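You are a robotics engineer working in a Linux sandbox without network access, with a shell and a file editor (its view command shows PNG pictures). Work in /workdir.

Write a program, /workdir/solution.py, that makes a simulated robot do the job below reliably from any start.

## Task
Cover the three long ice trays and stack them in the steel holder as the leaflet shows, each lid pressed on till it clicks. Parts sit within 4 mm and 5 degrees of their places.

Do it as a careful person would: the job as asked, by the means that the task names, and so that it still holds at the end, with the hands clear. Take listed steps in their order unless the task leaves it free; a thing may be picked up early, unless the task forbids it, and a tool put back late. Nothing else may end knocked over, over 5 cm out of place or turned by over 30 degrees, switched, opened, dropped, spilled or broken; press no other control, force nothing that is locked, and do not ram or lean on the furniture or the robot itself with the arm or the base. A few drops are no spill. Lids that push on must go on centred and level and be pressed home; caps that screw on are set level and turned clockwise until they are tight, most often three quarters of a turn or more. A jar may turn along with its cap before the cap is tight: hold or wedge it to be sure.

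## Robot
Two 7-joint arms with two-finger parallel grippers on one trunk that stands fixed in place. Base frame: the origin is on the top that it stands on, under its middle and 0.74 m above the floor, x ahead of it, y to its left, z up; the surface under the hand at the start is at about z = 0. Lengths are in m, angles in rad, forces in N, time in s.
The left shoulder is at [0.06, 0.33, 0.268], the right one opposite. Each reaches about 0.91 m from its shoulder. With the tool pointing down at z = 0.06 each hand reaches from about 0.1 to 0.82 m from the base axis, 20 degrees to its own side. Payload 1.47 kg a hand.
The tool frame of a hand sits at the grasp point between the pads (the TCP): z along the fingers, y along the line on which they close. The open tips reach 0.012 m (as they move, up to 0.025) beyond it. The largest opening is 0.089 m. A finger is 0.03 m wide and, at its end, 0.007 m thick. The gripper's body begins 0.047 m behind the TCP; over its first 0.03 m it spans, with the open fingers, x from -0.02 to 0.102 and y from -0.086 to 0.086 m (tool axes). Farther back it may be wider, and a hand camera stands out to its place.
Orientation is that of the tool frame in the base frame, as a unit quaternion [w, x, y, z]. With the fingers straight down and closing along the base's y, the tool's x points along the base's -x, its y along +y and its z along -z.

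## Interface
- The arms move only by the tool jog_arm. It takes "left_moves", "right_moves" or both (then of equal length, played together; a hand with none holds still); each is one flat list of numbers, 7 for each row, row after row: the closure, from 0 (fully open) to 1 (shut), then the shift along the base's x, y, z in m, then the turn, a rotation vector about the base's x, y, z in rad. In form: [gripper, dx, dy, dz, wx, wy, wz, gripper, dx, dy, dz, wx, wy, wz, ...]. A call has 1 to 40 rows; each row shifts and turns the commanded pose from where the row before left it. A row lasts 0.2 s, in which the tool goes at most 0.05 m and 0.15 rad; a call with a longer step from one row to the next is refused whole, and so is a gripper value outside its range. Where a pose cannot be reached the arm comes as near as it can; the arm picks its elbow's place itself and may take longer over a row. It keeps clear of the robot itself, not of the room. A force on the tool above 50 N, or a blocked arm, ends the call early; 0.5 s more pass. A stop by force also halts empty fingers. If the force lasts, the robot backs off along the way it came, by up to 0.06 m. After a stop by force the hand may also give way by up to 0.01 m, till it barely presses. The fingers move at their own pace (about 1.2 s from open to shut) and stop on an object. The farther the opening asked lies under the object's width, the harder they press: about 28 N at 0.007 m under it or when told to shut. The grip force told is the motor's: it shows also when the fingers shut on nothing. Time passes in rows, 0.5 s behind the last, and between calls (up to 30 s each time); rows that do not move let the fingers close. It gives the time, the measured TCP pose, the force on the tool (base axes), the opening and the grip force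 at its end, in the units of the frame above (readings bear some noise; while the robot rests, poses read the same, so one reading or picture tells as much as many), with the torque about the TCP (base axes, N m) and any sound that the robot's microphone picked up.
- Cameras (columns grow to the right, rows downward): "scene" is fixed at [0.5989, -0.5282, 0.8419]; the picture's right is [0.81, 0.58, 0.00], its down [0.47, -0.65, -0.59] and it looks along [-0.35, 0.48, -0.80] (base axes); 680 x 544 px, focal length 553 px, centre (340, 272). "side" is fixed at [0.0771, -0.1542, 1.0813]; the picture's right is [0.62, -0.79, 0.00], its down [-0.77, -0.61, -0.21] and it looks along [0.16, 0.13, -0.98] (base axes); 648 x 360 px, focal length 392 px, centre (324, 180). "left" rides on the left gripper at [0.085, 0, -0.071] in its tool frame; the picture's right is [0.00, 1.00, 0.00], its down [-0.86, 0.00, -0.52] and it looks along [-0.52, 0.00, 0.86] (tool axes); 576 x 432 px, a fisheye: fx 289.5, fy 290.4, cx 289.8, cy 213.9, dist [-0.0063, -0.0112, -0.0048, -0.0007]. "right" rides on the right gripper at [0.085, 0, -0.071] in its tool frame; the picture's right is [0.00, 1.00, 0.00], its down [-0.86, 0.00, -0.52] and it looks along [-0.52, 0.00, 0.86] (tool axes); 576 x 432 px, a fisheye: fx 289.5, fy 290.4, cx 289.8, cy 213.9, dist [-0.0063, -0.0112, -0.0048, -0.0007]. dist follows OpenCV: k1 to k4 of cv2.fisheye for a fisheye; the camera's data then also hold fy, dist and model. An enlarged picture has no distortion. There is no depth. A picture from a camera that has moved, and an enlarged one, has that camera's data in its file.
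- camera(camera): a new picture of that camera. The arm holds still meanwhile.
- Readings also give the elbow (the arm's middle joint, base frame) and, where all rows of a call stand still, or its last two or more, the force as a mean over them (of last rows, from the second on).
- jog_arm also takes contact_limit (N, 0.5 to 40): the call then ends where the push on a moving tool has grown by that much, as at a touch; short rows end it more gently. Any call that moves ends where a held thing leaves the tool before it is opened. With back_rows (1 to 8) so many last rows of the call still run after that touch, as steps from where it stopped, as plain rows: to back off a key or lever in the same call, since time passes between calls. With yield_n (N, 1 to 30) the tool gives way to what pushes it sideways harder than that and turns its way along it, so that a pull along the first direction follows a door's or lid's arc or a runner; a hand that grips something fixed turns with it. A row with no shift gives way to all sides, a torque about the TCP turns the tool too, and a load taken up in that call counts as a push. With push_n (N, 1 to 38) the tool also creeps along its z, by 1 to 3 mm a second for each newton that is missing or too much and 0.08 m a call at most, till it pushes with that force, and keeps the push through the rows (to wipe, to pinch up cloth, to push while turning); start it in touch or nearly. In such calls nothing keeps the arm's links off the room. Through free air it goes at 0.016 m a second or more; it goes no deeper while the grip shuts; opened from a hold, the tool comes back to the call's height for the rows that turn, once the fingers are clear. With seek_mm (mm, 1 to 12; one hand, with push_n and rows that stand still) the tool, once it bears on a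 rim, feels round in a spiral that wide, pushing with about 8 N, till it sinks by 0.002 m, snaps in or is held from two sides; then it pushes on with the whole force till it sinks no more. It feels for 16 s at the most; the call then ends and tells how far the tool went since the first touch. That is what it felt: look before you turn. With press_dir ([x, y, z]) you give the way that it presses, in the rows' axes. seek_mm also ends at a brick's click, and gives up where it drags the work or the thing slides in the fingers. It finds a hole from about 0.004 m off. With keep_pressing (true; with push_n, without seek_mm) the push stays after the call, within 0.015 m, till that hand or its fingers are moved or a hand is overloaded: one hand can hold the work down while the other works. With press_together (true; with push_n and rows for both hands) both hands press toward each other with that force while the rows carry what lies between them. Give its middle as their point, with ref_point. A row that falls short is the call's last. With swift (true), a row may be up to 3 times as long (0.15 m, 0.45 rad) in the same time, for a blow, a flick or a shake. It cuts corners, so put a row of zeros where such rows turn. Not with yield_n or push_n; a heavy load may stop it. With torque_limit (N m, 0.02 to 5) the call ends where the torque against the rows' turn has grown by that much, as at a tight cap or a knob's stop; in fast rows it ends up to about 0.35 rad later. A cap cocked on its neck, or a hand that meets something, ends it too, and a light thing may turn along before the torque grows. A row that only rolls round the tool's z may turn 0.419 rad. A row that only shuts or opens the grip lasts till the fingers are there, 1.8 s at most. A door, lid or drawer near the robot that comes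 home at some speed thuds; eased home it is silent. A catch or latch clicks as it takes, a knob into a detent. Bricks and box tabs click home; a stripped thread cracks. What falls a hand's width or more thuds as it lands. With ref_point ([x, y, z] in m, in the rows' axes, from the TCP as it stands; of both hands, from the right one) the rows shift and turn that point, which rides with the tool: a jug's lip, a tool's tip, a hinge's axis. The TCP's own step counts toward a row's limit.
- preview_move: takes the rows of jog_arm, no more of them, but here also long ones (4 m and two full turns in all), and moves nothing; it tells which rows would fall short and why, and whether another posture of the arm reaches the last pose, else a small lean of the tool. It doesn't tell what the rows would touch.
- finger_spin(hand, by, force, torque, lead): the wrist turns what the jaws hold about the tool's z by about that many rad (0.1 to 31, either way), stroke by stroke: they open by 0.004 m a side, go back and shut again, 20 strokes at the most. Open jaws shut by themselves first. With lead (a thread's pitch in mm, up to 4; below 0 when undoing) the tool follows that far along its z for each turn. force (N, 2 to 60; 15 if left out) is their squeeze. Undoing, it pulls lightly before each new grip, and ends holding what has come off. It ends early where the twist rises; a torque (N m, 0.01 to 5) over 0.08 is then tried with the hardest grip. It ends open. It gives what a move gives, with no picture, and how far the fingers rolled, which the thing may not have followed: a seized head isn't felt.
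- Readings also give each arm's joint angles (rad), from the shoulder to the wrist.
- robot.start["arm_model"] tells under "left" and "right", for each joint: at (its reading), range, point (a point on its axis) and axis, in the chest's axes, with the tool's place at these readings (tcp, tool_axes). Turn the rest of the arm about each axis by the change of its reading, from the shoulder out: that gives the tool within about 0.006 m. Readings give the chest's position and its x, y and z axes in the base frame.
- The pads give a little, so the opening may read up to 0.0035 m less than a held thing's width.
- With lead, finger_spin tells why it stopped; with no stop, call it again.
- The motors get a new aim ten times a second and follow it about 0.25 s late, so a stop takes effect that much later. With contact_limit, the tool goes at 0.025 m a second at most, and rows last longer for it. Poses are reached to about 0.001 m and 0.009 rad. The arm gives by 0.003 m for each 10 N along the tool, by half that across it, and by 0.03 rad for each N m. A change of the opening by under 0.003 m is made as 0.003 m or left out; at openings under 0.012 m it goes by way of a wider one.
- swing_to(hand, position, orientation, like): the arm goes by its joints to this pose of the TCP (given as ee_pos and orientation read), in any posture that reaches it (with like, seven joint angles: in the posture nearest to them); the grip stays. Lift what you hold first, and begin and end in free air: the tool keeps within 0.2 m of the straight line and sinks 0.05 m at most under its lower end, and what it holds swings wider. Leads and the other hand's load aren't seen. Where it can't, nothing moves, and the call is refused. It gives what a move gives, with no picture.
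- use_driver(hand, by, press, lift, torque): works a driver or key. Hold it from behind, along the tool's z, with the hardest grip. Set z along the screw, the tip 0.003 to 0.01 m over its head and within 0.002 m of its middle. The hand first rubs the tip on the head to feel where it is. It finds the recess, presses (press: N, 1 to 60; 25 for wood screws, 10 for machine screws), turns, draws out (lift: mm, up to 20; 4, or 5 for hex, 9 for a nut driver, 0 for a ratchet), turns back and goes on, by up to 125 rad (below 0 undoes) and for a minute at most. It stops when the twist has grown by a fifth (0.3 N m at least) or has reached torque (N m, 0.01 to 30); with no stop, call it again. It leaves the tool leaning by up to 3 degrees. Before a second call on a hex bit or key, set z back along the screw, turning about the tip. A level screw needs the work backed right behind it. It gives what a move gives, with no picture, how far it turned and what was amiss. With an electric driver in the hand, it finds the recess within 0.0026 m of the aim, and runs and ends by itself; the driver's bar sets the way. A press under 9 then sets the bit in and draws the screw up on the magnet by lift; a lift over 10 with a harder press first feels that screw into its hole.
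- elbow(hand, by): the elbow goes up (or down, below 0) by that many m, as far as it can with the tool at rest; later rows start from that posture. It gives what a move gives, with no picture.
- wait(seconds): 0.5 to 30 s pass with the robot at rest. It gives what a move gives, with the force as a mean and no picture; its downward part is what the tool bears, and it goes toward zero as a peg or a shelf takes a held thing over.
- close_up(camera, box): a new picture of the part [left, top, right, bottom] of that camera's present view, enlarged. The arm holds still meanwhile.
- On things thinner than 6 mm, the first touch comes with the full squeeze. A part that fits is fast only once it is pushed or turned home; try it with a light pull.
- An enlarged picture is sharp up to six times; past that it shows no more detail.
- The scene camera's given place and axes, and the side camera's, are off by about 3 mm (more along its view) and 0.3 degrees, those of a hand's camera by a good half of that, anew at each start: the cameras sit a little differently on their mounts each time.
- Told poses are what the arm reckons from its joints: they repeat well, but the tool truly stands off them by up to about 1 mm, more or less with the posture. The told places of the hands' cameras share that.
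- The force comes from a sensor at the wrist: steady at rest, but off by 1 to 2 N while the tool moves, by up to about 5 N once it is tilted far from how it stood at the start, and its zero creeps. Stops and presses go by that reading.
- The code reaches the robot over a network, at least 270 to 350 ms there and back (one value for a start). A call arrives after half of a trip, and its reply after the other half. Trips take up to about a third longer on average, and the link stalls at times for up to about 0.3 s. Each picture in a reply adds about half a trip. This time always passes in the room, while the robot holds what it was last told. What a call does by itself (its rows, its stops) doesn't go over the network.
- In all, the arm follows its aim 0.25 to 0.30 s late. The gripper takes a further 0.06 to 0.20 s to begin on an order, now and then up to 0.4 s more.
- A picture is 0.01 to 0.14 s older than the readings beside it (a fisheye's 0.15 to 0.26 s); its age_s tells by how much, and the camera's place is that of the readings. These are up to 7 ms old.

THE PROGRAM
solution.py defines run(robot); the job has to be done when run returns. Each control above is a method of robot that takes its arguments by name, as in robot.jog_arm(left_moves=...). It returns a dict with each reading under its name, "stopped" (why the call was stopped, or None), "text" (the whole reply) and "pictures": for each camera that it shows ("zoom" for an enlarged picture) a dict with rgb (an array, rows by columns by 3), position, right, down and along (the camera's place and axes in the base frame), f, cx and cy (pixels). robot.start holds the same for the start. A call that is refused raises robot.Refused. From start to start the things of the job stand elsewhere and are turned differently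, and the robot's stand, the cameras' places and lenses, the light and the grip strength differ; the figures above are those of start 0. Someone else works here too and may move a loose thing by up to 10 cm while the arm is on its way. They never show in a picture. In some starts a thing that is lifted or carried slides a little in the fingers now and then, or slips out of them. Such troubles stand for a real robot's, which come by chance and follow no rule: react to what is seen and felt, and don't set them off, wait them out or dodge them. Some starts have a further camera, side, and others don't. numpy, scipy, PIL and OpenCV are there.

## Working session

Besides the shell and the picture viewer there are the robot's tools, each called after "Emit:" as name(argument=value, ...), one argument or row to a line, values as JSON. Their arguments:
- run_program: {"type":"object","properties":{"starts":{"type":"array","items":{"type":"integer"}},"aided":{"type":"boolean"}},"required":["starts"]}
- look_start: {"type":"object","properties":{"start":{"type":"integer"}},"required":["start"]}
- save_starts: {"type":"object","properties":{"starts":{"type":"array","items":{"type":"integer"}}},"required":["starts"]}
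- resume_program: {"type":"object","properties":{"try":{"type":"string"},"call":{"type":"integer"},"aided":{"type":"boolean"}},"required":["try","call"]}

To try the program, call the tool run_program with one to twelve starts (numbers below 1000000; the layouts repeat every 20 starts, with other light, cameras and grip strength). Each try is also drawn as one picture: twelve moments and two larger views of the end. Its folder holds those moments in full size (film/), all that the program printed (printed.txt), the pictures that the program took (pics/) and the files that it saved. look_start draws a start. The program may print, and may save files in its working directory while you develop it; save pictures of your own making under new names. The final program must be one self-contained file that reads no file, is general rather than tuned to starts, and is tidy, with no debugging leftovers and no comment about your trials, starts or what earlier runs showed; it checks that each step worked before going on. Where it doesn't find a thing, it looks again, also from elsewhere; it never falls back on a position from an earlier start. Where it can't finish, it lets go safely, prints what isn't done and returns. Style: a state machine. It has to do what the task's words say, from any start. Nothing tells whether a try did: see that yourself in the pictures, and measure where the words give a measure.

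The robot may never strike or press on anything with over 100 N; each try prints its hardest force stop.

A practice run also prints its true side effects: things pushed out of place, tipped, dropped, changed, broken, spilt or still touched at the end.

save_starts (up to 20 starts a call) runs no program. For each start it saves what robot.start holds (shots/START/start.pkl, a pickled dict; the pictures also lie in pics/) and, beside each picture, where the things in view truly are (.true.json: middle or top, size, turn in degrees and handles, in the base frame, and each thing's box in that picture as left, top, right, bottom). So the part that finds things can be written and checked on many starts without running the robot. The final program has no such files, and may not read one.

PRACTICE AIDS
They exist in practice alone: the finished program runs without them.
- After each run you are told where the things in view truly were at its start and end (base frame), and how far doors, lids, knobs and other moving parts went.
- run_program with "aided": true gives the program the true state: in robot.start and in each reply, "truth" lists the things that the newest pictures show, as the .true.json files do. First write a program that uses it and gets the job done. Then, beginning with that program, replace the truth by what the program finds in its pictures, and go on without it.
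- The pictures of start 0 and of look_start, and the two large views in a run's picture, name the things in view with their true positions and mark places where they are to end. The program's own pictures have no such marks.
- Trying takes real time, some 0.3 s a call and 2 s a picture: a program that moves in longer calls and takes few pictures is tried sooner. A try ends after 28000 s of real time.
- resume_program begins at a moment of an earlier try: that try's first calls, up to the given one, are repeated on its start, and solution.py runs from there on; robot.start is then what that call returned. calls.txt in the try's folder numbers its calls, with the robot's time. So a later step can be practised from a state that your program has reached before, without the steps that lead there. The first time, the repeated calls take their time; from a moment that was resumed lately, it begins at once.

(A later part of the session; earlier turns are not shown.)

```bash
cd /workdir && cat src/f_job.py
```

```text
# ------------------------------------------------------------------ the job

LEAFLET_ORDER = ("black tray", "lid", "red tray", "lid", "teal tray", "lid")
SEAT_HEIGHTS = (0.028, 0.0465, 0.0705, 0.089, 0.113, 0.1315)
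WORK_AREA = ((0.04, -0.64), (0.64, 0.64))
VIEWPOINTS = (((0.3, 0.42, 0.36, 0.4), (0.48, 0.34, 0.35, 0.4), (0.46, 0.06, 0.34, 0.1), (0.22, 0.08, 0.34, 0.1)),
              ((0.27, 0.5, 0.4, 0.5), (0.5, 0.48, 0.4, 0.5), (0.4, 0.2, 0.42, 0.3), (0.3, 0.0, 0.38, 0.1)))
PRESS_FORCES = (10, 18, 25, 32, 38)
MOST_SETBACKS = 14


class State(Enum):
    PREPARE = auto()
    SURVEY = auto()
    PLAN = auto()
    SIGHT_HOLDER = auto()
    APPROACH = auto()
    PICK = auto()
    CARRY = auto()
    INSERT = auto()
    SET_DOWN = auto()
    CHECK_TRAY = auto()
    CENTRE_TRAY = auto()
    PRESS_LID = auto()
    ADVANCE = auto()
    RETAKE_LID = auto()
    SEARCH_HOLDER = auto()
    SET_ASIDE = auto()
    RECOVER = auto()
    GIVE_UP = auto()
    END = auto()


def surroundings(thing, margin):
    """Corners of the space round a thing, to aim a picture at."""
    corners = np.concatenate([box.corners() for box in thing.shape.boxes])
    extra = (margin, margin, 0)
    return apply(thing.pose, Box.between(corners.min(0) - extra, corners.max(0) + extra).corners())


class Job:
    """Each state is the method of the same name, and gives the state that follows."""

    def __init__(self, robot):
        self.robot = robot
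        self.arms = [Arm(robot, "left"), Arm(robot, "right")]
        self.holder, self.boards, self.loose = None, [], []
        self.stack = []          # the finished parts, posed in the holder's frame
        self.grasp = None
        self.hold = None         # the tool's pose in the frame of the part that it holds
        self.goal = None         # the tool's pose with that part on its seat
        self.astray = False      # whether the wanted part may have got into the holder unfinished
        self.failed_grasps = []
        self.surveys = self.setbacks = self.repeats = self.retakes = 0

    def run(self):
        state = State.PREPARE
        while state is not State.END:
            try:
                state = getattr(self, state.name.lower())()
            except (Trouble, self.robot.Refused) as trouble:
                print(f"{state.name.lower()}: {trouble}")
                self.setbacks += 1
                self.repeats += 1
                state = State.RECOVER if self.setbacks < MOST_SETBACKS else State.GIVE_UP

    # what is known

    @property
    def undone(self):
        return LEAFLET_ORDER[len(self.stack):]

    @property
    def wanted(self):
        return self.undone[0]

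    @property
    def kind(self):
        return LIDS if self.wanted == "lid" else TRAYS

    @property
    def seat(self):
        """Where the wanted part belongs: a lid right on its tray, a tray near the holder's middle."""
        x, y, *_, yaw = move_between(shift(), self.stack[-1].pose) if self.stack else np.zeros(6)
        share = 1 if self.kind is LIDS else 0.5
        return at_height(self.holder.pose @ flat(share * x, share * y, 0, share * yaw), SEAT_HEIGHTS[len(self.stack)])

    def stacked(self):
        return [Thing(part.shape, self.holder.pose @ part.pose) for part in self.stack]

    def things(self):
        return [self.holder, *self.boards, *self.loose, *self.stacked()]

    def filled_holder(self, count):
        """The holder's shape with so many parts in it."""
        parts = [Box(shift(z=z), (LID if name == "lid" else TRAY).half)
                 for name, z in zip(LEAFLET_ORDER[:count], SEAT_HEIGHTS)]
        return Shape(HOLDER.edges, HOLDER.boxes + parts, HOLDER.likelihood)

    def doubted(self, seen, least_score):
        """Whether a fit is too weak to act on; less is asked of one that new surveys keep leading to."""
        return seen.score < least_score - 0.05 * np.clip(self.repeats - 1, 0, 3)

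    # measuring

    def scan(self, arm):
        """Views of this arm's side of the table; the slanting ones show the clear lids."""
        views = []
        for viewpoint in VIEWPOINTS[self.surveys % 2]:
            target = arm.viewpoint(*viewpoint)
            if not arm.can_follow([target]):
                continue
            arm.move(target)
            for x, y in itertools.product((0.21, 0.45), (0.13, 0.43)):
                tile = Box(shift(x, arm.side * y, 0.02), np.array([0.14, 0.16, 0]))
                if unit(apply(inverse(target @ CAMERA @ LENS), tile.pose[:3, 3]))[2] > 0.6:
                    views.append(arm.look(tile.corners()))
        arm.park()
        return views

    def measure_hold(self):
        """See how the part lies in the fingers now, as it may have slid down and tipped."""
        part = Thing(self.kind.shape(self.arm.gap), self.arm.pose @ inverse(self.hold))
        view = self.arm.look(surroundings(part, 0.012))
        for slid, tipped in itertools.product((0, -0.008), (0, 0.09, -0.09)):
            guess = self.arm.pose @ inverse(self.hold) @ shift(z=slid) @ turn(y=tipped)
            seen = fit(part.shape, guess, [view], np.array([0.004, 0.0005, 0.005, 0.015, 0.05, 0.006]), 0.014)
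            if seen.score > part.score + 0.04:
                part = seen
            if part.score > 0.8:
                break
        if self.doubted(part, 0.35):
            raise Trouble(f"the {self.wanted} does not show in the hand as it should")
        self.hold = inverse(part.pose) @ self.arm.pose

    def measure_holder(self, count):
        """Look down into the holder with the empty hand; gives the view."""
        view = self.arm.look(surroundings(self.holder, 0.005))
        seen = fit(self.filled_holder(count), self.holder.pose, [view], LEVEL / 2, 0.007)
        if self.doubted(seen, 0.45):
            raise Trouble("the holder is not where it was")
        self.holder.pose = at_height(seen.pose, 0)
        return view

    def measure_tray(self, index, view):
        """The pose, in the holder's frame, of the tray that should be on this seat."""
        seat = self.holder.pose @ shift(z=SEAT_HEIGHTS[index])
        seen = fit(TRAY, seat, [view], np.array([0.003, 0.003, 0.001, 0.02, 0.02, 0.02]), 0.008, self.holder.boxes())
        if self.doubted(seen, 0.6):
            raise Trouble(f"the {LEAFLET_ORDER[index]} is not in the holder as it should be")
        return inverse(self.holder.pose) @ seen.pose

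    # handling

    def choose_grasp(self, parts):
        grasp = plan_grasp(self.arms, parts, self.kind, self.things(), self.holder, self.seat, self.failed_grasps)
        if grasp is None:
            raise Trouble(f"there is no way to take the {self.wanted}")
        self.grasp, self.arm, self.hold = grasp, grasp.arm, grasp.hold
        self.goal = way_to_put(self.arm, self.seat, self.hold, self.kind, self.holder.boxes())
        self.arm.grip(grasp.opening)

    def take(self, tool):
        """Go down round the wanted part and grip it."""
        if self.arm.touch(tool, 4) and distance(self.arm.pose, tool) > 0.003:
            raise Trouble("the fingers met something")
        self.arm.grip(self.kind.squeeze)
        if not self.arm.holds(self.kind):
            raise Trouble(f"the fingers missed the {self.wanted}")
        self.arm.load, self.astray = self.kind, True

    def count_retake(self):
        self.retakes += 1
        if self.retakes % 4 == 0:
            raise Trouble(f"the {self.wanted} does not go onto its seat")

    def let_go(self):
        self.arm.grip(self.kind.width + OPENINGS[1])

    def lay_down(self):
        self.arm.rise()
        tool = free_spot(self.arm, self.grasp.hold, self.kind, self.things(), self.boards)
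        if tool is None:
            tool = self.grasp.part.pose @ self.grasp.hold
        self.arm.move(at_height(tool, TRAVEL_HEIGHT))
        if not self.arm.touch(shift(z=0.015) @ tool, 4):
            self.arm.touch(shift(z=-0.001) @ tool, 4, step=0.0015)
        self.let_go()

    # states

    def prepare(self):
        for arm in self.arms:
            arm.park()
        for arm in self.arms:
            for viewpoint in VIEWPOINTS[1]:
                if arm.calibrate():
                    break
                arm.move(arm.viewpoint(*viewpoint))
            arm.park()
        return State.SURVEY

    def survey(self):
        views = [view for arm in self.arms for view in self.scan(arm)]
        self.surveys += 1
        found = find_holder(views, WORK_AREA, self.filled_holder(len(self.stack)))
        if not found or found[0].score < 0.45:
            raise Trouble("the holder is not to be seen")
        self.holder = Thing(HOLDER, at_height(found[0].pose, 0))
        solid = boxes_of([self.holder, *self.stacked()])
        trays = [tray for tray in find_trays(views, WORK_AREA, 0.026, solid) if tray.score > 0.45]
        trays = best_apart(trays, 3 - (len(self.stack) + 1) // 2, solid)
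        solid += boxes_of(trays)
        lids = [lid for lid in find_lids(views, WORK_AREA, 0.018, solid) if lid.score > 0.52]
        self.loose = trays + best_apart(lids, 3 - len(self.stack) // 2, solid)
        self.boards = [board for board in find_boards(views, WORK_AREA, solid) if board.score > 0.5]
        missing = [part.name for part in self.loose].count(self.wanted) < self.undone.count(self.wanted)
        return State.SEARCH_HOLDER if missing and self.astray else State.PLAN

    def plan(self):
        parts = [part for part in self.loose if part.name == self.wanted]
        if not parts:
            raise Trouble(f"no {self.wanted} is to be seen")
        self.choose_grasp(parts)
        return State.SIGHT_HOLDER if self.grasp.direct else State.APPROACH

    def sight_holder(self):
        """Measure the seat with the hand that will put the part in, standing as it will then."""
        self.arm.move(at_height(self.goal, TRAVEL_HEIGHT))
        view = self.measure_holder(len(self.stack))
        if self.kind is LIDS:
            self.stack[-1].pose = self.measure_tray(len(self.stack) - 1, view)
        return State.APPROACH

    def approach(self):
        part = self.grasp.part
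        ready = part.pose @ self.hold @ STAND_OFF
        self.arm.move(at_height(ready, max(TRAVEL_HEIGHT, ready[2, 3])))
        if self.arm.touch(ready, 6):
            raise Trouble("something is in the hand's way")
        view = self.arm.look(surroundings(part, 0.025))
        seen = fit(self.kind.shape(), part.pose, [view], np.array([0.004, 0.004, 0.0003, 0.005, 0.005, 0.02]), 0.01,
                   self.holder.boxes())
        if self.doubted(seen, 0.45 if self.kind is LIDS else 0.7):
            raise Trouble(f"the {self.wanted} is not where it was")
        part.pose = seen.pose
        return State.PICK

    def pick(self):
        tool = self.grasp.part.pose @ self.hold
        self.failed_grasps.append(tool)
        self.arm.move(tool @ shift(z=-0.05), within=0.001)
        self.take(tool)
        self.loose.remove(self.grasp.part)
        self.arm.rise()
        self.failed_grasps.pop()
        return State.CARRY if self.grasp.direct else State.SET_ASIDE

    def carry(self):
        """Bring the part over the holder, and see on the way that the holder still stands there."""
        over = at_height(self.goal, TRAVEL_HEIGHT)
        beside = min((over @ shift(y=y) for y in (0.08, -0.08)), key=lambda each: distance(each, self.arm.pose))
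        self.arm.move(beside)
        view = self.arm.look(surroundings(self.holder, 0.005))
        view.in_the_way += placed(beside @ inverse(self.hold), self.kind.shape(self.arm.gap + 0.004).boxes)
        if self.doubted(fit(self.filled_holder(len(self.stack)), self.holder.pose, [view], LEVEL / 4, 0.004), 0.34):
            raise Trouble("the holder is not where it was")
        self.measure_hold()
        self.arm.move(over)
        return State.INSERT

    def insert(self):
        self.measure_hold()
        goal = way_to_put(self.arm, self.seat, self.hold, self.kind, self.holder.boxes())
        if goal is None:
            return State.SET_ASIDE
        self.goal, self.arm.heard_click = goal, False
        self.arm.move(at_height(goal, TRAVEL_HEIGHT - 0.01), within=0.0005)
        self.arm.touch(shift(z=0.016) @ goal, 5, tries=5)
        if self.arm.pose[2, 3] - goal[2, 3] > 0.02:
            raise Trouble(f"the {self.wanted} did not go down into the holder")
        return State.SET_DOWN

    def set_down(self):
        self.arm.move(at_height(self.goal, max(self.arm.pose[2, 3], self.goal[2, 3] + 0.006)), within=0.0004)
        if not self.arm.touch(shift(z=-0.008) @ self.goal, 4, step=0.0015, tries=5):
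            raise Trouble(f"the {self.wanted} came to rest on nothing")
        self.let_go()
        return State.PRESS_LID if self.kind is LIDS else State.CHECK_TRAY

    def check_tray(self):
        level = len(self.stack)
        self.arm.rise()
        pose = self.measure_tray(level, self.measure_holder(level + 1))
        x, y, z, *turns = np.abs(move_between(shift(z=SEAT_HEIGHTS[level]), pose))
        miss = max(np.hypot(x, y), z, 0.08 * max(turns))
        if miss < (0.0015 if self.retakes < 2 else 0.003):
            self.stack.append(Thing(TRAY, pose))
            return State.ADVANCE
        stands = self.holder.pose @ flat(*pose[:2, 3], SEAT_HEIGHTS[level], yaw_of(pose))
        self.hold = inverse(stands) @ self.goal
        return State.CENTRE_TRAY

    def centre_tray(self):
        """Take the tray again as it was let go, to shift it by what it is off."""
        self.count_retake()
        self.take(self.goal)
        self.goal = self.seat @ self.hold
        return State.SET_DOWN

    def press_lid(self):
        """Feel for the lid's middle with the fingertips; press harder and harder till it clicks."""
        gap = 0.02
        hold = shift(z=0.004 + tip_reach(gap)) @ FINGERS_DOWN
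        tool = min((self.seat @ flip @ hold for flip in (shift(), HALF_TURN)),
                   key=lambda each: np.linalg.norm(move_between(self.arm.pose, each)))
        self.arm.move(at_height(self.arm.pose, max(self.arm.pose[2, 3], tool[2, 3] + 0.03)), step=0.01)
        self.arm.grip(gap)
        self.arm.move(at_height(tool, self.arm.pose[2, 3]), within=0.001)
        if not self.arm.touch(shift(z=0.014) @ tool, 3):
            self.arm.touch(shift(z=-0.005) @ tool, 3, step=0.0015)
        height = self.arm.pose[2, 3] - tool[2, 3]
        if height < -0.001:
            self.astray = False
            raise Trouble("there is no lid on the tray")
        for force in PRESS_FORCES if height < 0.007 else ():
            self.arm.stay(5, push_n=force)
            if self.arm.heard_click:
                self.stack.append(Thing(LID, inverse(self.holder.pose) @ self.seat))
                return State.ADVANCE
        return State.RETAKE_LID

    def retake_lid(self):
        """Lift a lid that does not go home out of the holder, to put it in anew."""
        self.count_retake()
        self.arm.rise()
        self.hold = self.grasp.hold
        self.goal = way_to_put(self.arm, self.seat, self.hold, self.kind, [])
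        self.arm.grip(self.kind.width + OPENINGS[0])
        self.arm.move(at_height(self.goal, TRAVEL_HEIGHT))
        self.take(self.goal)
        self.arm.rise(step=0.01)
        return State.INSERT

    def advance(self):
        self.astray, self.failed_grasps, self.repeats, self.retakes = False, [], 0, 0
        self.arm.park()
        if self.undone:
            return State.PLAN
        print("All three trays are covered and stacked.")
        return State.END

    def search_holder(self):
        """A part that is nowhere on the table may lie in the holder."""
        self.choose_grasp([Thing(self.kind.shape(), shift(z=0.003) @ self.seat)])
        self.arm.move(at_height(self.goal, TRAVEL_HEIGHT))
        if self.kind is TRAYS:
            return State.CHECK_TRAY
        self.measure_holder(len(self.stack) + 1)
        self.arm.heard_click = False
        return State.PRESS_LID

    def set_aside(self):
        """Lay the held part down, to take it anew in a better way."""
        self.lay_down()
        return State.RECOVER

    def recover(self):
        if self.arm.load and self.arm.holds(self.arm.load):
            return State.SET_ASIDE
        self.arm.grip(max(self.arm.gap, 0.06))
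        self.arm.park()
        return State.SURVEY if self.undone else State.ADVANCE

    def give_up(self):
        print("Not done:", ", ".join(self.undone))
        return State.END


def run(robot):
    Job(robot).run()
```

```bash
cd /workdir && cat dev/hook.py dev/inject.py dev/sum.sh dev/ed.py dev/rp.py dev/ds.py dev/sv.py; cat tr.py; ls runs | tail -30
```

```text
# ---- dev logging
import pickle,sys,traceback,time as _time
np.set_printoptions(suppress=True,linewidth=200,precision=1)
class Dev: truth=[]; pics=[]; state=''; t=0; job=None; calls=0; known={}
def _tp(t): return flat(*t['centre'],np.radians(t['yaw']))
def _err(P,name):
    c=[t for t in Dev.truth if name in t['name']]
    if not c: return ''
    t=min(c,key=lambda t:distance(_tp(t),P)); T=_tp(t)
    if T[:3,0]@P[:3,0]<0: T=T@HALF_TURN
    return np.array([*apply(inverse(T),P[:3,3])*1000,np.degrees(wrap(np.arctan2(P[1,0],P[0,0])-yaw_of(T),np.pi)),np.degrees(tilt_of(P)),t['tilt']])
class Spy:
    def __init__(s,r): s.r=r; s.start=r.start; s.Refused=r.Refused
    def __getattr__(s,n):
        def f(**k):
            r=getattr(s.r,n)(**k); Dev.calls+=1; Dev.t=r.get('time_s',Dev.t)
            if r.get('truth'): Dev.truth=r['truth']
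            if n=='close_up':
                a=[a for a in Dev.job.arms if a.name==k['camera']][0]; p=dict(r['pictures']['zoom'])
                p['rgb']=cv2.imencode('.jpg',p['rgb'],[1,95])[1]
                p.update(truth=r.get('truth',[]),tool=a.pose,gap=a.gap,hand=a.name,mount=a.mount,state=Dev.state,level=len(Dev.job.stack),call=Dev.calls,survey=Dev.job.surveys); Dev.pics.append(p)
            if n=='preview_move' and 'every row is in reach' not in r['text']: print('     preview',len(list(k.values())[0])//7,r['text'][:260].replace('\n',' '))
            if n=='jog_arm':
                h='left' if 'left_moves' in k else 'right'
                if r['stopped'] or r.get('heard') or 'push_n' in k:
                    g=Dev.job.goal; o='' if g is None or Dev.state not in('insert','set_down','press_lid') else ((r[h+'_ee_pos']-g[:3,3])@turn(z=yaw_of(g))[:3,:3])*1000
                    print('     jog',{a:b for a,b in k.items() if 'moves' not in a},(r['stopped'] or '')[11:62],'| heard',r.get('heard'),'z %.4f'%r[h+'_ee_pos'][2],o,'F',np.array(r[h+'_ft_force']),r[h+'_finger_gap'],r[h+'_grasp_force'])
            return r
        return f
_fit=fit
def fit(shape,guess,views,spread,reach,boxes=()):
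    r=_fit(shape,guess,views,spread,reach,boxes); who=sys._getframe(1).f_code.co_name
    if Dev.state not in('survey',) and not who.startswith(('<','find')):
        n={dark_line:'milky',dark_step:'ice tray',colour_step:'holder'}[shape.likelihood]
        print('     fit',who,'%.2f'%r.score,'moved',move_between(guess,r.pose)*[1e3,1e3,1e3,57.3,57.3,57.3],'ERR',_err(r.pose@shift(z=.065*(n=='holder')),n) if shape is not FINGERS else '')
        if shape is not FINGERS: Dev.fits.append(dict(who=who,name=n,edges=shape.edges,own=_bx(shape.boxes),width=shape.half[1]*2,guess=guess,views=[(v.index,v.pose,_bx(v.in_the_way)) for v in views],spread=spread,reach=reach,boxes=_bx(boxes),truth=Dev.truth,level=len(Dev.job.stack)))
    return r
_bx=lambda B:[(b.pose,b.half) for b in B]
Dev.fits=[]; _vi=View.__init__
def _vinit(s,*a): _vi(s,*a); s.index=len(Dev.pics)-1
View.__init__=_vinit
def _wrap(n):
    f=getattr(Job,n)
    def g(s):
        Dev.state=n; print(f'[{Dev.t:.0f}s call {Dev.calls}] {n} {len(s.stack)}')
        try: return f(s)
        finally:
            if n=='survey':
                Dev.truth=list({(t['name'],tuple(t['centre'])):t for p in Dev.pics if p['state']==n and p['survey']==Dev.pics[-1]['survey'] for t in p['truth']}.values())
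                for t in [s.holder,*s.loose,*s.boards]:
                    if t: print('     ',t.name,'%.2f'%t.score,t.pose[:3,3]*1000,_err(t.pose@shift(z=.065*(t is s.holder)),'holder' if t is s.holder else 'milky' if t.name=='lid' else t.name[:3]+'' if t.name else 'board'))
                if s.surveys>1: print('      TRUTH',[(t['name'][5:10],t['centre'],t['yaw'],t['tilt']) for t in Dev.truth if 'long' in t['name'] or 'holder' in t['name']])
            if n=='plan' and s.grasp: h=s.grasp.hold; print('     grasp',s.arm.name,'off',apply(h,[0,0,.024])*1000*-np.sign(h[0,0]),'lean %.2f'%np.arcsin(h[2,0]),'open %.3f'%s.grasp.opening,s.grasp.direct,'strain %.2f'%s.arm.strain(s.grasp.part.pose@h))
    setattr(Job,n,g)
for _s in State:
    if hasattr(Job,_s.name.lower()): _wrap(_s.name.lower())
def run(robot):
    Dev.job=Job(Spy(robot)); t0=_time.process_time()
    try: Dev.job.run()
    except Exception: traceback.print_exc(file=sys.stdout)
    finally:
        try:
            T=Dev.job.robot.camera(camera='scene').get('truth') or []
            H=[_tp(t) for t in T if 'holder' in t['name']]
            print('FINAL',[(*(apply(inverse(H[0]),t['centre'])[:2]*1000).round(1).tolist(),round(t['centre'][2]*1000),round(np.degrees(wrap(np.radians(t['yaw'])-yaw_of(H[0]),np.pi))),t['tilt']) for t in sorted(T,key=lambda t:t['centre'][2]) if 'long' in t['name']])
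        except Exception: pass
        pickle.dump((Dev.pics,Dev.fits),open('pics.pkl','wb')); print('RESULT',len(Dev.job.stack),'setbacks',Dev.job.setbacks,'cpu',round(_time.process_time()-t0)); print(' '*3000)
MOST_SETBACKS=3


# ---- dev: drop parts on the way, to practise the recovery
_spy=Spy.__getattr__
class Inj: rng=None; left=3; rows=None
def _ga(s,n):
    f=_spy(s,n)
    if n!='jog_arm': return f
    def g(**k):
        j=Dev.job; a=j.arm
        if Inj.rng is None: Inj.rng=np.random.default_rng(int(s.start['pictures']['left']['rgb'].sum())+SEED)
        if not a.load or Dev.state not in('pick','carry'): Inj.rows=None; return f(**k)
        if Inj.rows is None: Inj.rows=Inj.rng.integers(*SPAN) if Inj.left and Inj.rng.random()<CHANCE else 999
        key=a.name+'_moves'; R=np.array(k[key]).reshape(-1,7)
        if Inj.rows<len(R):
            R[Inj.rows:,0]=1-0.062/0.089; k[key]=R.ravel().tolist(); Inj.left-=1; Inj.rows=999
            r=f(**k); r2=s.wait(seconds=1.0); T=s.camera(camera='scene').get('truth') or []
            print('inject:',j.wanted,Dev.state,[(t['centre'],t['tilt']) for t in T if 'long' in t['name'] and j.wanted[:3] in t['name']])
            return {**r,**{q:v for q,v in r2.items() if q.startswith(a.name)}}
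        Inj.rows-=len(R); return f(**k)
    return g
Spy.__getattr__=_ga
MOST_SETBACKS=7; SEED=0; CHANCE=0.6; SPAN=(4,24)
#!/bin/sh
for d in /workdir/runs/$1_start*; do echo "== $(basename $d) $(grep RESULT $d/printed.txt) $(grep FINAL $d/printed.txt)"; grep -n -E "^[a-z_]+: |Traceback|Error|passed its|set_aside|centre_tray|Not done|thud" $d/printed.txt | cut -c1-170 | head -${2:-8}; done
def sub(f,a,b):
    f='/workdir/src/'+f; s=open(f).read(); assert s.count(a)==1,(f,a,s.count(a)); open(f,'w').write(s.replace(a,b))
def between(f,a,b,new):
    f='/workdir/src/'+f; s=open(f).read(); i=s.index(a); j=s.index(b,i) if b else len(s); open(f,'w').write(s[:i]+new+s[j:])
import pickle,glob,sys,functools,time
sys.path.insert(0,'/workdir'); sys.path.insert(0,'/workdir/dev')
from ds import *
@functools.lru_cache(8)
def load(run):
    P,F=pickle.load(open(f'/workdir/runs/{run}/pics.pkl','rb'))
    return P,F
def pic(p):
    if p['rgb'].ndim<3: p['rgb']=cv2.imdecode(p['rgb'],1)
    return p
def pview(p): return mkview(pic(p),p['mount'])
def bx(B): return [Box(*b) for b in B]
def fviews(run,f):
    P,_=load(run); out=[]
    for i,pose,way in f['views']:
        v=View(pic(P[i]),np.eye(4),bx(way)); v.pose=pose; v.p=P[i]; out.append(v)
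    return out
def near(truth,name,P): return min((t for t in truth if name in t['name']),key=lambda t:np.linalg.norm(np.array(t['centre'])-P[:3,3]))
def perr(P,t):
    T=tpose(t)
    if T[:3,0]@P[:3,0]<0: T=T@HALF_TURN
    return np.array([*apply(inverse(T),P[:3,3])*1000,np.degrees(wrap(np.arctan2(P[1,0],P[0,0])-yaw_of(T),np.pi)),*np.degrees(rotation_vector(turn(z=-yaw_of(P))@P)[:2]),t['tilt']])
import pickle,glob,sys,functools,time
sys.path.insert(0,'/workdir')
from mont import mont
@functools.lru_cache(4)
def data(d): return pickle.load(open(glob.glob(f'/workdir/runs/{d}/data.pkl')[-1],'rb'))
for f in ('a_geometry','b_shapes','c_vision'): exec(open(f'/workdir/src/{f}.py').read())
np.set_printoptions(suppress=True,linewidth=200,precision=2)
def tpose(t): return flat(*t['centre'],np.radians(t['yaw']))
def things(p,n): return [t for t in p['truth'] if n in t['name']]
def mkview(p,mount=None): return View(p,np.eye(4) if mount is None else p['tool']@mount@inverse(p['tool']),[Box(b.pose,b.half+0.001) for b in placed(p['tool'],hand_boxes(p['gap'])[:-1])])
def draw(v,ths,boxes=(),k=1):
    im=cv2.resize(v.rgb[...,::-1],None,fx=k,fy=k,interpolation=cv2.INTER_CUBIC).copy()
    for t in ths:
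        P=Probes(t.shape,t.pose,[v],0.003,boxes)
        if not len(P.sides): continue
        s=P.support(np.zeros(len(P.sides)),0.001)
        for u,q in zip(v.project(P.points),s): cv2.circle(im,tuple((((u+0.5)*k-0.5)*16).astype(int)),24,(0,255,0) if q>0.4 else (255,0,255),-1,cv2.LINE_AA,4)
        cv2.putText(im,f'{t.score:.2f}',tuple((v.project(t.pose[:3,3])*k).astype(int)),0,0.5,(0,255,255),1)
    return im
def err(P,t):
    T=tpose(t); d=apply(inverse(T),P[:3,3])*1000
    return np.array([*d,np.degrees(wrap(np.arctan2(P[1,0],P[0,0])-yaw_of(T),np.pi)),np.degrees(tilt_of(P))-t['tilt']])
def mount_from(x):
    C=shift(.085,0,-.071); return C@moved(x)@inverse(C)
def mounts(D):
    out={}
    for h in ('left','right'):
        p=D[f'fingers_{h}0'] if f'fingers_{h}0' in D else D[f'survey_{h}0']; cam=p['tool']@CAMERA
        f=fit(FINGERS,cam,[View(p,np.eye(4),[])],np.array([.002]*3+[.003]*3),0.008)
        out[h]=CAMERA@inverse(f.pose)@p['tool']
    return out
def views(run,prefix):
    D=data(run); M=mounts(D); P=[p for n,p in D.items() if n.startswith(prefix)]
    T={'truth':list({(t['name'],round(t['centre'][0],2)):t for p in P for t in p['truth']}.values())}
    return [mkview(p,M[p['hand']]) for p in P],T
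import sys; sys.path.insert(0,'/workdir/dev')
from rp import *
from multiprocessing import Pool
cv2.setNumThreads(1)
def nr(ts,P): return min(ts,key=lambda t:distance(tpose(t),P))
def show(F,ts): return ['%.2f/%d'%(f.score,np.linalg.norm(err(f.pose,nr(ts,f.pose))[:2])) for f in F]
def survey_views(run,k=0):
    if run[:3] in('009','010'): return views(run,'survey')
    P,F=load(run); S=[p for p in P if p['state']=='survey' and p['survey']==k]
    return [pview(p) for p in S],{'truth':list({(t['name'],tuple(t['centre'])):t for p in S for t in p['truth']}.values())}
def one(run):
    V,T=survey_views(run); t0=time.time()
    A=((0.04,-0.64),(0.64,0.64))
    H=find_holder(V,A,HOLDER); hb=boxes_of(H)
    TR=best_apart(find_trays(V,A,0.026,hb),4,hb)
    L=best_apart(find_lids(V,A,0.018,hb+boxes_of(TR[:3])),5,hb+boxes_of(TR[:3]))
    return ' '.join([run,*show(H,things(T,'holder')),'T',*show(TR,things(T,'ice tray')),'L',*show(L,things(T,'milky')),'z',*['%.1f'%err(f.pose,nr(things(T,'milky'),f.pose))[2] for f in L[:3]],'tilt',*['%.1f'%err(f.pose,nr(things(T,'milky'),f.pose))[4] for f in L[:3]],str(round(time.time()-t0))])
if __name__=='__main__':
    runs=[d.split('/')[-1] for a in sys.argv[1:] for d in sorted(glob.glob(f'/workdir/runs/{a}*'))]
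    with Pool(3) as p:
        for r in p.imap(one,runs): print(r)
import json,glob,pickle
def truth(s):
    T={}
    for f in glob.glob(f'shots/{s}/pics/*.true.json'):
        for t in json.load(open(f))['things']:
            T[(t['name'],tuple(t['centre']))]=t
    return [T[k] for k in sorted(T)]
if __name__=='__main__':
  for s in range(20):
    d=pickle.load(open(f'shots/{s}/start.pkl','rb'))
    print('==',s,list(d['pictures']),d['left_ee_pos'],d['right_ee_pos'],d['chest position'], [(c,p['position'].round(2).tolist(),p['f'],p['rgb'].shape[:2]) for c,p in d['pictures'].items() if c in('scene','side')],d['pictures']['left']['f'],d['pictures']['left']['rgb'].shape)
    for t in truth(s):
        print('  ',t['name'],t['centre'],t['size'],t['yaw'],t['tilt'],t['foot_top_z'],{k:v for k,v in t.items() if k not in('name','centre','size','yaw','tilt','foot_top_z','box')} or '')
010_start34
010_start35
010_start36
010_start37
011_start0
011_start27
012_start0
013_start0
014_start27
015_start27
016_start20
016_start21
016_start22
016_start23
016_start24
016_start25
017_start20
017_start21
017_start22
017_start23
017_start24
017_start25
018_start26
018_start27
018_start28
018_start29
018_start30
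018_start31
018_start32
018_start33
```

```bash
cd /workdir && python3 tr.py | sed -n 1,32p | cut -c1-260; dev/sum.sh 018 14; cat mont.py
```

```text
== 0 ['scene', 'right', 'left', 'side'] [0.3521, 0.1712, 0.323] [0.3401, -0.1947, 0.3688] [0.0001, 0.0, 0.2679] [('scene', [0.6, -0.53, 0.84], 552.9, (544, 680)), ('side', [0.08, -0.15, 1.08], 391.7, (360, 648))] 289.5 (432, 576, 3)
   blue lid board [0.353, -0.271, 0.008] [0.24, 0.25, 0.015] -79.0 0 [0.0, 0.015] 
   blue tray board [0.333, 0.313, 0.006] [0.24, 0.25, 0.011] -94.0 0 [0.0, 0.011] 
   ice tray leaflet [0.62, 0.007, 0.133] [0.42, 0.193, 0.265] -89.0 0 [0.0, 0.265] 
   long black ice tray [0.333, 0.313, 0.028] [0.172, 0.048, 0.04] -94.0 0 [0.008, 0.048] 
   long milky lid [0.224, -0.212, 0.015] [0.177, 0.053, 0.013] 92.0 14 [0.0, 0.03] 
   long milky lid [0.353, -0.271, 0.022] [0.177, 0.053, 0.013] -79.0 0 [0.015, 0.028] 
   long milky lid [0.435, -0.256, 0.022] [0.177, 0.053, 0.013] -79.0 0 [0.015, 0.028] 
   long red ice tray [0.415, 0.307, 0.028] [0.172, 0.048, 0.04] -94.0 0 [0.008, 0.048] 
   long teal ice tray [0.25, 0.318, 0.028] [0.172, 0.048, 0.04] -94.0 0 [0.008, 0.048] 
   steel freezer holder [0.349, 0.049, 0.065] [0.204, 0.09, 0.13] 84.0 0 [0.0, 0.13] 
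== 1 ['scene', 'right', 'left', 'side'] [0.4095, 0.2149, 0.322] [0.4388, -0.147, 0.2943] [0.0, -0.0001, 0.2679] [('scene', [0.3, 0.9, 0.64], 642.2, (544, 680)), ('side', [0.02, 0.08, 1.11], 473.0, (360, 648))] 289.5 (432, 576, 3)
   blue lid board [0.294, -0.21, 0.008] [0.24, 0.25, 0.015] -98.0 0 [0.0, 0.015] 
   blue tray board [0.264, 0.381, 0.006] [0.24, 0.25, 0.011] -97.0 0 [0.0, 0.011] 
   ice tray leaflet [0.565, 0.105, 0.133] [0.42, 0.193, 0.265] -89.0 0 [0.0, 0.265] 
   long black ice tray [0.264, 0.381, 0.028] [0.172, 0.048, 0.04] -97.0 0 [0.008, 0.048] 
   long milky lid [0.175, -0.121, 0.014] [0.177, 0.053, 0.013] 54.0 16 [0.0, 0.028] 
   long milky lid [0.294, -0.21, 0.022] [0.177, 0.053, 0.013] -98.0 0 [0.015, 0.028] 
   long milky lid [0.376, -0.221, 0.022] [0.177, 0.053, 0.013] -98.0 0 [0.015, 0.028] 
   long red ice tray [0.346, 0.371, 0.028] [0.172, 0.048, 0.04] -97.0 0 [0.008, 0.048] 
   long teal ice tray [0.181, 0.39, 0.028] [0.172, 0.048, 0.04] -97.0 0 [0.008, 0.048] 
   steel freezer holder [0.323, 0.095, 0.065] [0.204, 0.09, 0.13] -95.0 0 [0.0, 0.13] 
== 2 ['scene', 'right', 'left', 'side'] [0.4351, 0.1573, 0.2932] [0.3384, -0.1973, 0.3525] [-0.0, 0.0001, 0.2679] [('scene', [0.52, -0.53, 0.88], 552.4, (544, 680)), ('side', [0.08, 0.13, 1.06], 422.2, (360, 648))] 289.5 (432, 576, 3)
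   blue lid board [0.338, -0.294, 0.008] [0.24, 0.25, 0.015] -88.0 0 [0.0, 0.015] 
   blue tray board [0.364, 0.247, 0.006] [0.24, 0.25, 0.011] -95.0 0 [0.0, 0.011] 
   ice tray leaflet [0.615, -0.02, 0.133] [0.42, 0.193, 0.265] -90.0 0 [0.0, 0.265] 
   long black ice tray [0.364, 0.247, 0.028] [0.172, 0.048, 0.04] -95.0 0 [0.008, 0.048] 
   long milky lid [0.231, -0.253, 0.02] [0.177, 0.053, 0.013] -60.0 5 [0.008, 0.031] 
   long milky lid [0.347, -0.331, 0.02] [0.177, 0.053, 0.013] 95.0 4 [0.008, 0.033] 
   long milky lid [0.446, -0.221, 0.019] [0.177, 0.053, 0.013] 104.0 6 [0.008, 0.03] 
   long red ice tray [0.447, 0.24, 0.028] [0.172, 0.048, 0.04] -95.0 0 [0.008, 0.048] 
   long teal ice tray [0.282, 0.255, 0.028] [0.172, 0.048, 0.04] -95.0 0 [0.008, 0.048] 
== 018_start26 RESULT 5 setbacks 7 cpu 145 FINAL [(0.8, 1.2, 28, 0, 0), (0.8, 1.2, 47, 0, 0), (0.8, 1.2, 71, 0, 0), (0.8, 1.2, 89, 0, 0), (1.5, 2.4, 113, 0, 0), (30.3, -512.9, 245, -78, 158)]
42:inject: lid carry [([0.266, -0.291, 0.022], 0), ([0.383, -0.189, 0.027], 18), ([0.439, -0.269, 0.022], 0)]
43:carry: the part slipped out of the fingers
63:inject: lid pick [([0.266, -0.291, 0.022], 0), ([0.383, -0.155, 0.017], 175), ([0.438, -0.288, 0.022], 0)]
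64:pick: the part slipped out of the fingers
83:approach: the lid is not where it was
104:inject: lid carry [([0.266, -0.291, 0.022], 0), ([0.384, -0.154, 0.017], 175), ([0.429, -0.159, 0.03], 5)]
105:carry: the part slipped out of the fingers
203:[776s call 480] centre_tray 4
291:retake_lid: the lid does not go onto its seat
299:search_holder: there is no way to take the lid
307:search_holder: there is no way to take the lid
309:Not done: lid
== 018_start27 RESULT 3 setbacks 7 cpu 59 FINAL [(58.2, 160.2, 14, 6, 6), (163.6, 350.6, 16, 52, 12), (-0.1, 1.4, 28, 0, 0), (-187.2, -251.3, 28, 47, 0), (-0.1, 1.4, 47, 0, 0), (-0.1, 1.4, 71, 0, 0)]
41:     jog {}  | heard thud z 0.1993  F [-0.5 -0.1 -0.3] 0.0616 0.0
42:inject: lid pick [([0.233, -0.249, 0.022], 0), ([0.314, -0.236, 0.022], 0), ([0.431, -0.285, 0.016], 12)]
43:pick: the part slipped out of the fingers
64:     jog {}  | heard thud z 0.1988  F [-0.6 -0.6  0.1] 0.0624 0.2
65:inject: lid carry [([0.233, -0.249, 0.022], 0), ([0.365, -0.127, 0.019], 4), ([0.432, -0.285, 0.016], 12)]
66:carry: the part slipped out of the fingers
130:     jog {}  | heard thud z 0.2000  F [-1.  -1.2  0.3] 0.0616 0.0
131:inject: lid carry [([0.32, 0.084, 0.047], 0), ([0.383, -0.073, 0.014], 6), ([0.432, -0.285, 0.016], 12)]
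132:carry: the part slipped out of the fingers
142:survey: the right arm was stopped in row 3 (right hand): the arm was blocked (forearm on something outside); the commanded pose is now the measured one
152:survey: the right arm was stopped in row 3 (right hand): the arm was blocked (forearm on something outside); the commanded pose is now the measured one
162:survey: the right arm was stopped in row 3 (right hand): the arm was blocked; the commanded pose is now the measured one
172:survey: the right arm was stopped in row 3 (right hand): the arm was blocked; the commanded pose is now the measured one
174:Not done: lid, teal tray, lid
== 018_start28 RESULT 0 setbacks 7 cpu 126 FINAL [(-210.7, -150.9, 22, 43, 0), (-154.2, -211.2, 22, 43, 0), (-97.0, -272.0, 22, 43, 0), (204.4, 240.0, 28, 47, 0), (82.1, 352.1, 28, 47, 0), (-0.7, 2.7, 33, -1, 90)]
24:inject: black tray carry [([0.351, -0.08, 0.033], 90)]
25:carry: the part slipped out of the fingers
41:check_tray: the black tray is not in the holder as it should be
57:check_tray: the black tray is not in the holder as it should be
73:check_tray: the black tray is not in the holder as it should be
89:check_tray: the black tray is not in the holder as it should be
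105:check_tray: the black tray is not in the holder as it should be
121:check_tray: the black tray is not in the holder as it should be
123:Not done: black tray, lid, red tray, lid, teal tray, lid
== 018_start29 RESULT 0 setbacks 7 cpu 129 FINAL [(-41.0, 247.1, 17, -90, 7), (55.8, 368.8, 19, -86, 5), (-134.6, 361.9, 22, -86, 0), (-13.3, -227.6, 28, -85, 0), (153.5, -207.1, 28, -85, 0), (-1.5, -109.8, 35, 1, 90)]
22:     jog {}  | heard thud z 0.1994  F [-0.1  0.   0.1] 0.0616 0.1
23:inject: black tray carry [([0.357, 0.142, 0.031], 0)]
24:carry: the part slipped out of the fingers
47:     jog {}  | heard thud z 0.2000  F [-0.4  0.1 -0.3] 0.0616 0.0
48:inject: black tray carry [([0.373, 0.16, 0.035], 90)]
49:carry: the part slipped out of the fingers
65:check_tray: the black tray is not in the holder as it should be
80:check_tray: the black tray is not in the holder as it should be
96:check_tray: the black tray is not in the holder as it should be
111:check_tray: the black tray is not in the holder as it should be
127:check_tray: the black tray is not in the holder as it should be
129:Not done: black tray, lid, red tray, lid, teal tray, lid
== 018_start30 RESULT 1 setbacks 7 cpu 139 FINAL [(56.6, -321.1, 18, -82, 11), (-44.9, -232.8, 22, 69, 0), (0.0, 0.0, 28, 0, 0), (26.4, 264.5, 28, -80, 0), (-137.1, 235.6, 28, -80, 0), (-1.6, 35.0, 157, 1, 95)]
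22:inject: black tray carry [([0.336, 0.089, 0.03], 1)]
23:carry: the part slipped out of the fingers
66:     jog {}  | heard thud z 0.2000  F [ 0.   0.2 -0.5] 0.0616 0.1
67:inject: lid carry [([0.253, -0.295, 0.022], 0), ([0.383, -0.094, 0.048], 0), ([0.433, -0.415, 0.018], 11)]
68:carry: the part slipped out of the fingers
80:search_holder: there is no way to take the lid
149:retake_lid: the lid does not go onto its seat
170:insert: the lid did not go down into the holder
172:[754s call 469] set_aside 1
188:press_lid: there is no lid on the tray
211:inject: lid carry [([0.381, -0.058, 0.157], 95), ([0.333, -0.325, 0.022], 0), ([0.433, -0.415, 0.018], 11)]
212:carry: the part slipped out of the fingers
214:Not done: lid, red tray, lid, teal tray, lid
== 018_start31 RESULT 1 setbacks 7 cpu 148 FINAL [(-364.4, 174.0, 19, -50, 6), (-259.6, 367.5, 20, -12, 4), (0.0, 0.0, 28, 0, 0), (92.2, -257.2, 28, -45, 0), (208.9, -139.2, 28, -45, 0), (0.0, 0.0, 48, 0, 0)]
26:     jog {'contact_limit': 5} row 8 (left hand): the held thing left the tool; th | heard thud z 0.1554 [  0.1  -0.2 113.4] F [-0.2 -0.3  0.5] 0.0236 1.0
27:insert: the part slipped out of the fingers
50:     jog {}  | heard thud z 0.2006  F [-0.1  0.   0.3] 0.0616 0.0
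51:inject: black tray carry [([0.309, -0.025, 0.029], 3)]
52:carry: the part slipped out of the fingers
98:insert: the part slipped out of the fingers
110:search_holder: there is no way to take the lid
122:search_holder: there is no way to take the lid
134:search_holder: there is no way to take the lid
146:search_holder: there is no way to take the lid
148:Not done: lid, red tray, lid, teal tray, lid
== 018_start32 RESULT 3 setbacks 7 cpu 154 FINAL [(106.6, -240.2, 21, -37, 6), (0.8, 0.6, 28, 0, 0), (-179.1, 215.9, 28, -47, 0), (0.8, 0.6, 47, 0, 0), (0.2, 1.4, 71, 0, 0), (220.2, -291.2, 244, -54, 158)]
85:     jog {}  | heard thud z 0.1990  F [ 0.4 -0.8 -0.5] 0.062 0.0
86:inject: lid carry [([0.238, -0.354, 0.021], 6), ([0.408, -0.315, 0.02], 177), ([0.294, -0.098, 0.047], 0)]
87:carry: the part slipped out of the fingers
104:approach: the lid is not where it was
184:retake_lid: the lid does not go onto its seat
194:search_holder: there is no way to take the lid
204:search_holder: there is no way to take the lid
214:search_holder: there is no way to take the lid
224:search_holder: there is no way to take the lid
226:Not done: lid, teal tray, lid
== 018_start33 RESULT 0 setbacks 7 cpu 24 FINAL [(182.9, 169.8, 18, 6, 5), (89.1, 271.4, 22, 55, 0), (53.0, 336.7, 22, 52, 0), (-59.3, -224.1, 28, 47, 0), (-148.6, -183.7, 28, 47, 0), (-25.7, -295.9, 28, 47, 0)]
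21:inject: black tray pick [([0.273, 0.307, 0.028], 0)]
22:pick: the part slipped out of the fingers
34:survey: the right arm was stopped in row 5 (right hand): the arm was blocked; the commanded pose is now the measured one
46:survey: the right arm was stopped in row 4 (right hand): the arm was blocked; the commanded pose is now the measured one
58:survey: the right arm was stopped in row 5 (right hand): the arm was blocked; the commanded pose is now the measured one
70:survey: the right arm was stopped in row 4 (right hand): the arm was blocked; the commanded pose is now the measured one
82:survey: the right arm was stopped in row 5 (right hand): the arm was blocked; the commanded pose is now the measured one
94:survey: the right arm was stopped in row 5 (right hand): the arm was blocked; the commanded pose is now the measured one
96:Not done: black tray, lid, red tray, lid, teal tray, lid
import sys,cv2,numpy as np
def mont(ims,out,cols=3,w=576):
    ims=[cv2.resize(i,(w,int(i.shape[0]*w/i.shape[1])),interpolation=cv2.INTER_AREA if w<i.shape[1] else cv2.INTER_CUBIC) for i in ims]
    rows=[]
    for k in range(0,len(ims),cols):
        r=ims[k:k+cols]; h=max(i.shape[0] for i in r)
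        c=np.zeros((h,w*cols,3),np.uint8)
        for j,i in enumerate(r): c[:i.shape[0],j*w:(j+1)*w]=i
        rows.append(c)
    cv2.imwrite(out,np.vstack(rows))
if __name__=='__main__':
    mont([cv2.imread(f) for f in sys.argv[4:]],sys.argv[1],int(sys.argv[2]),int(sys.argv[3]))
```

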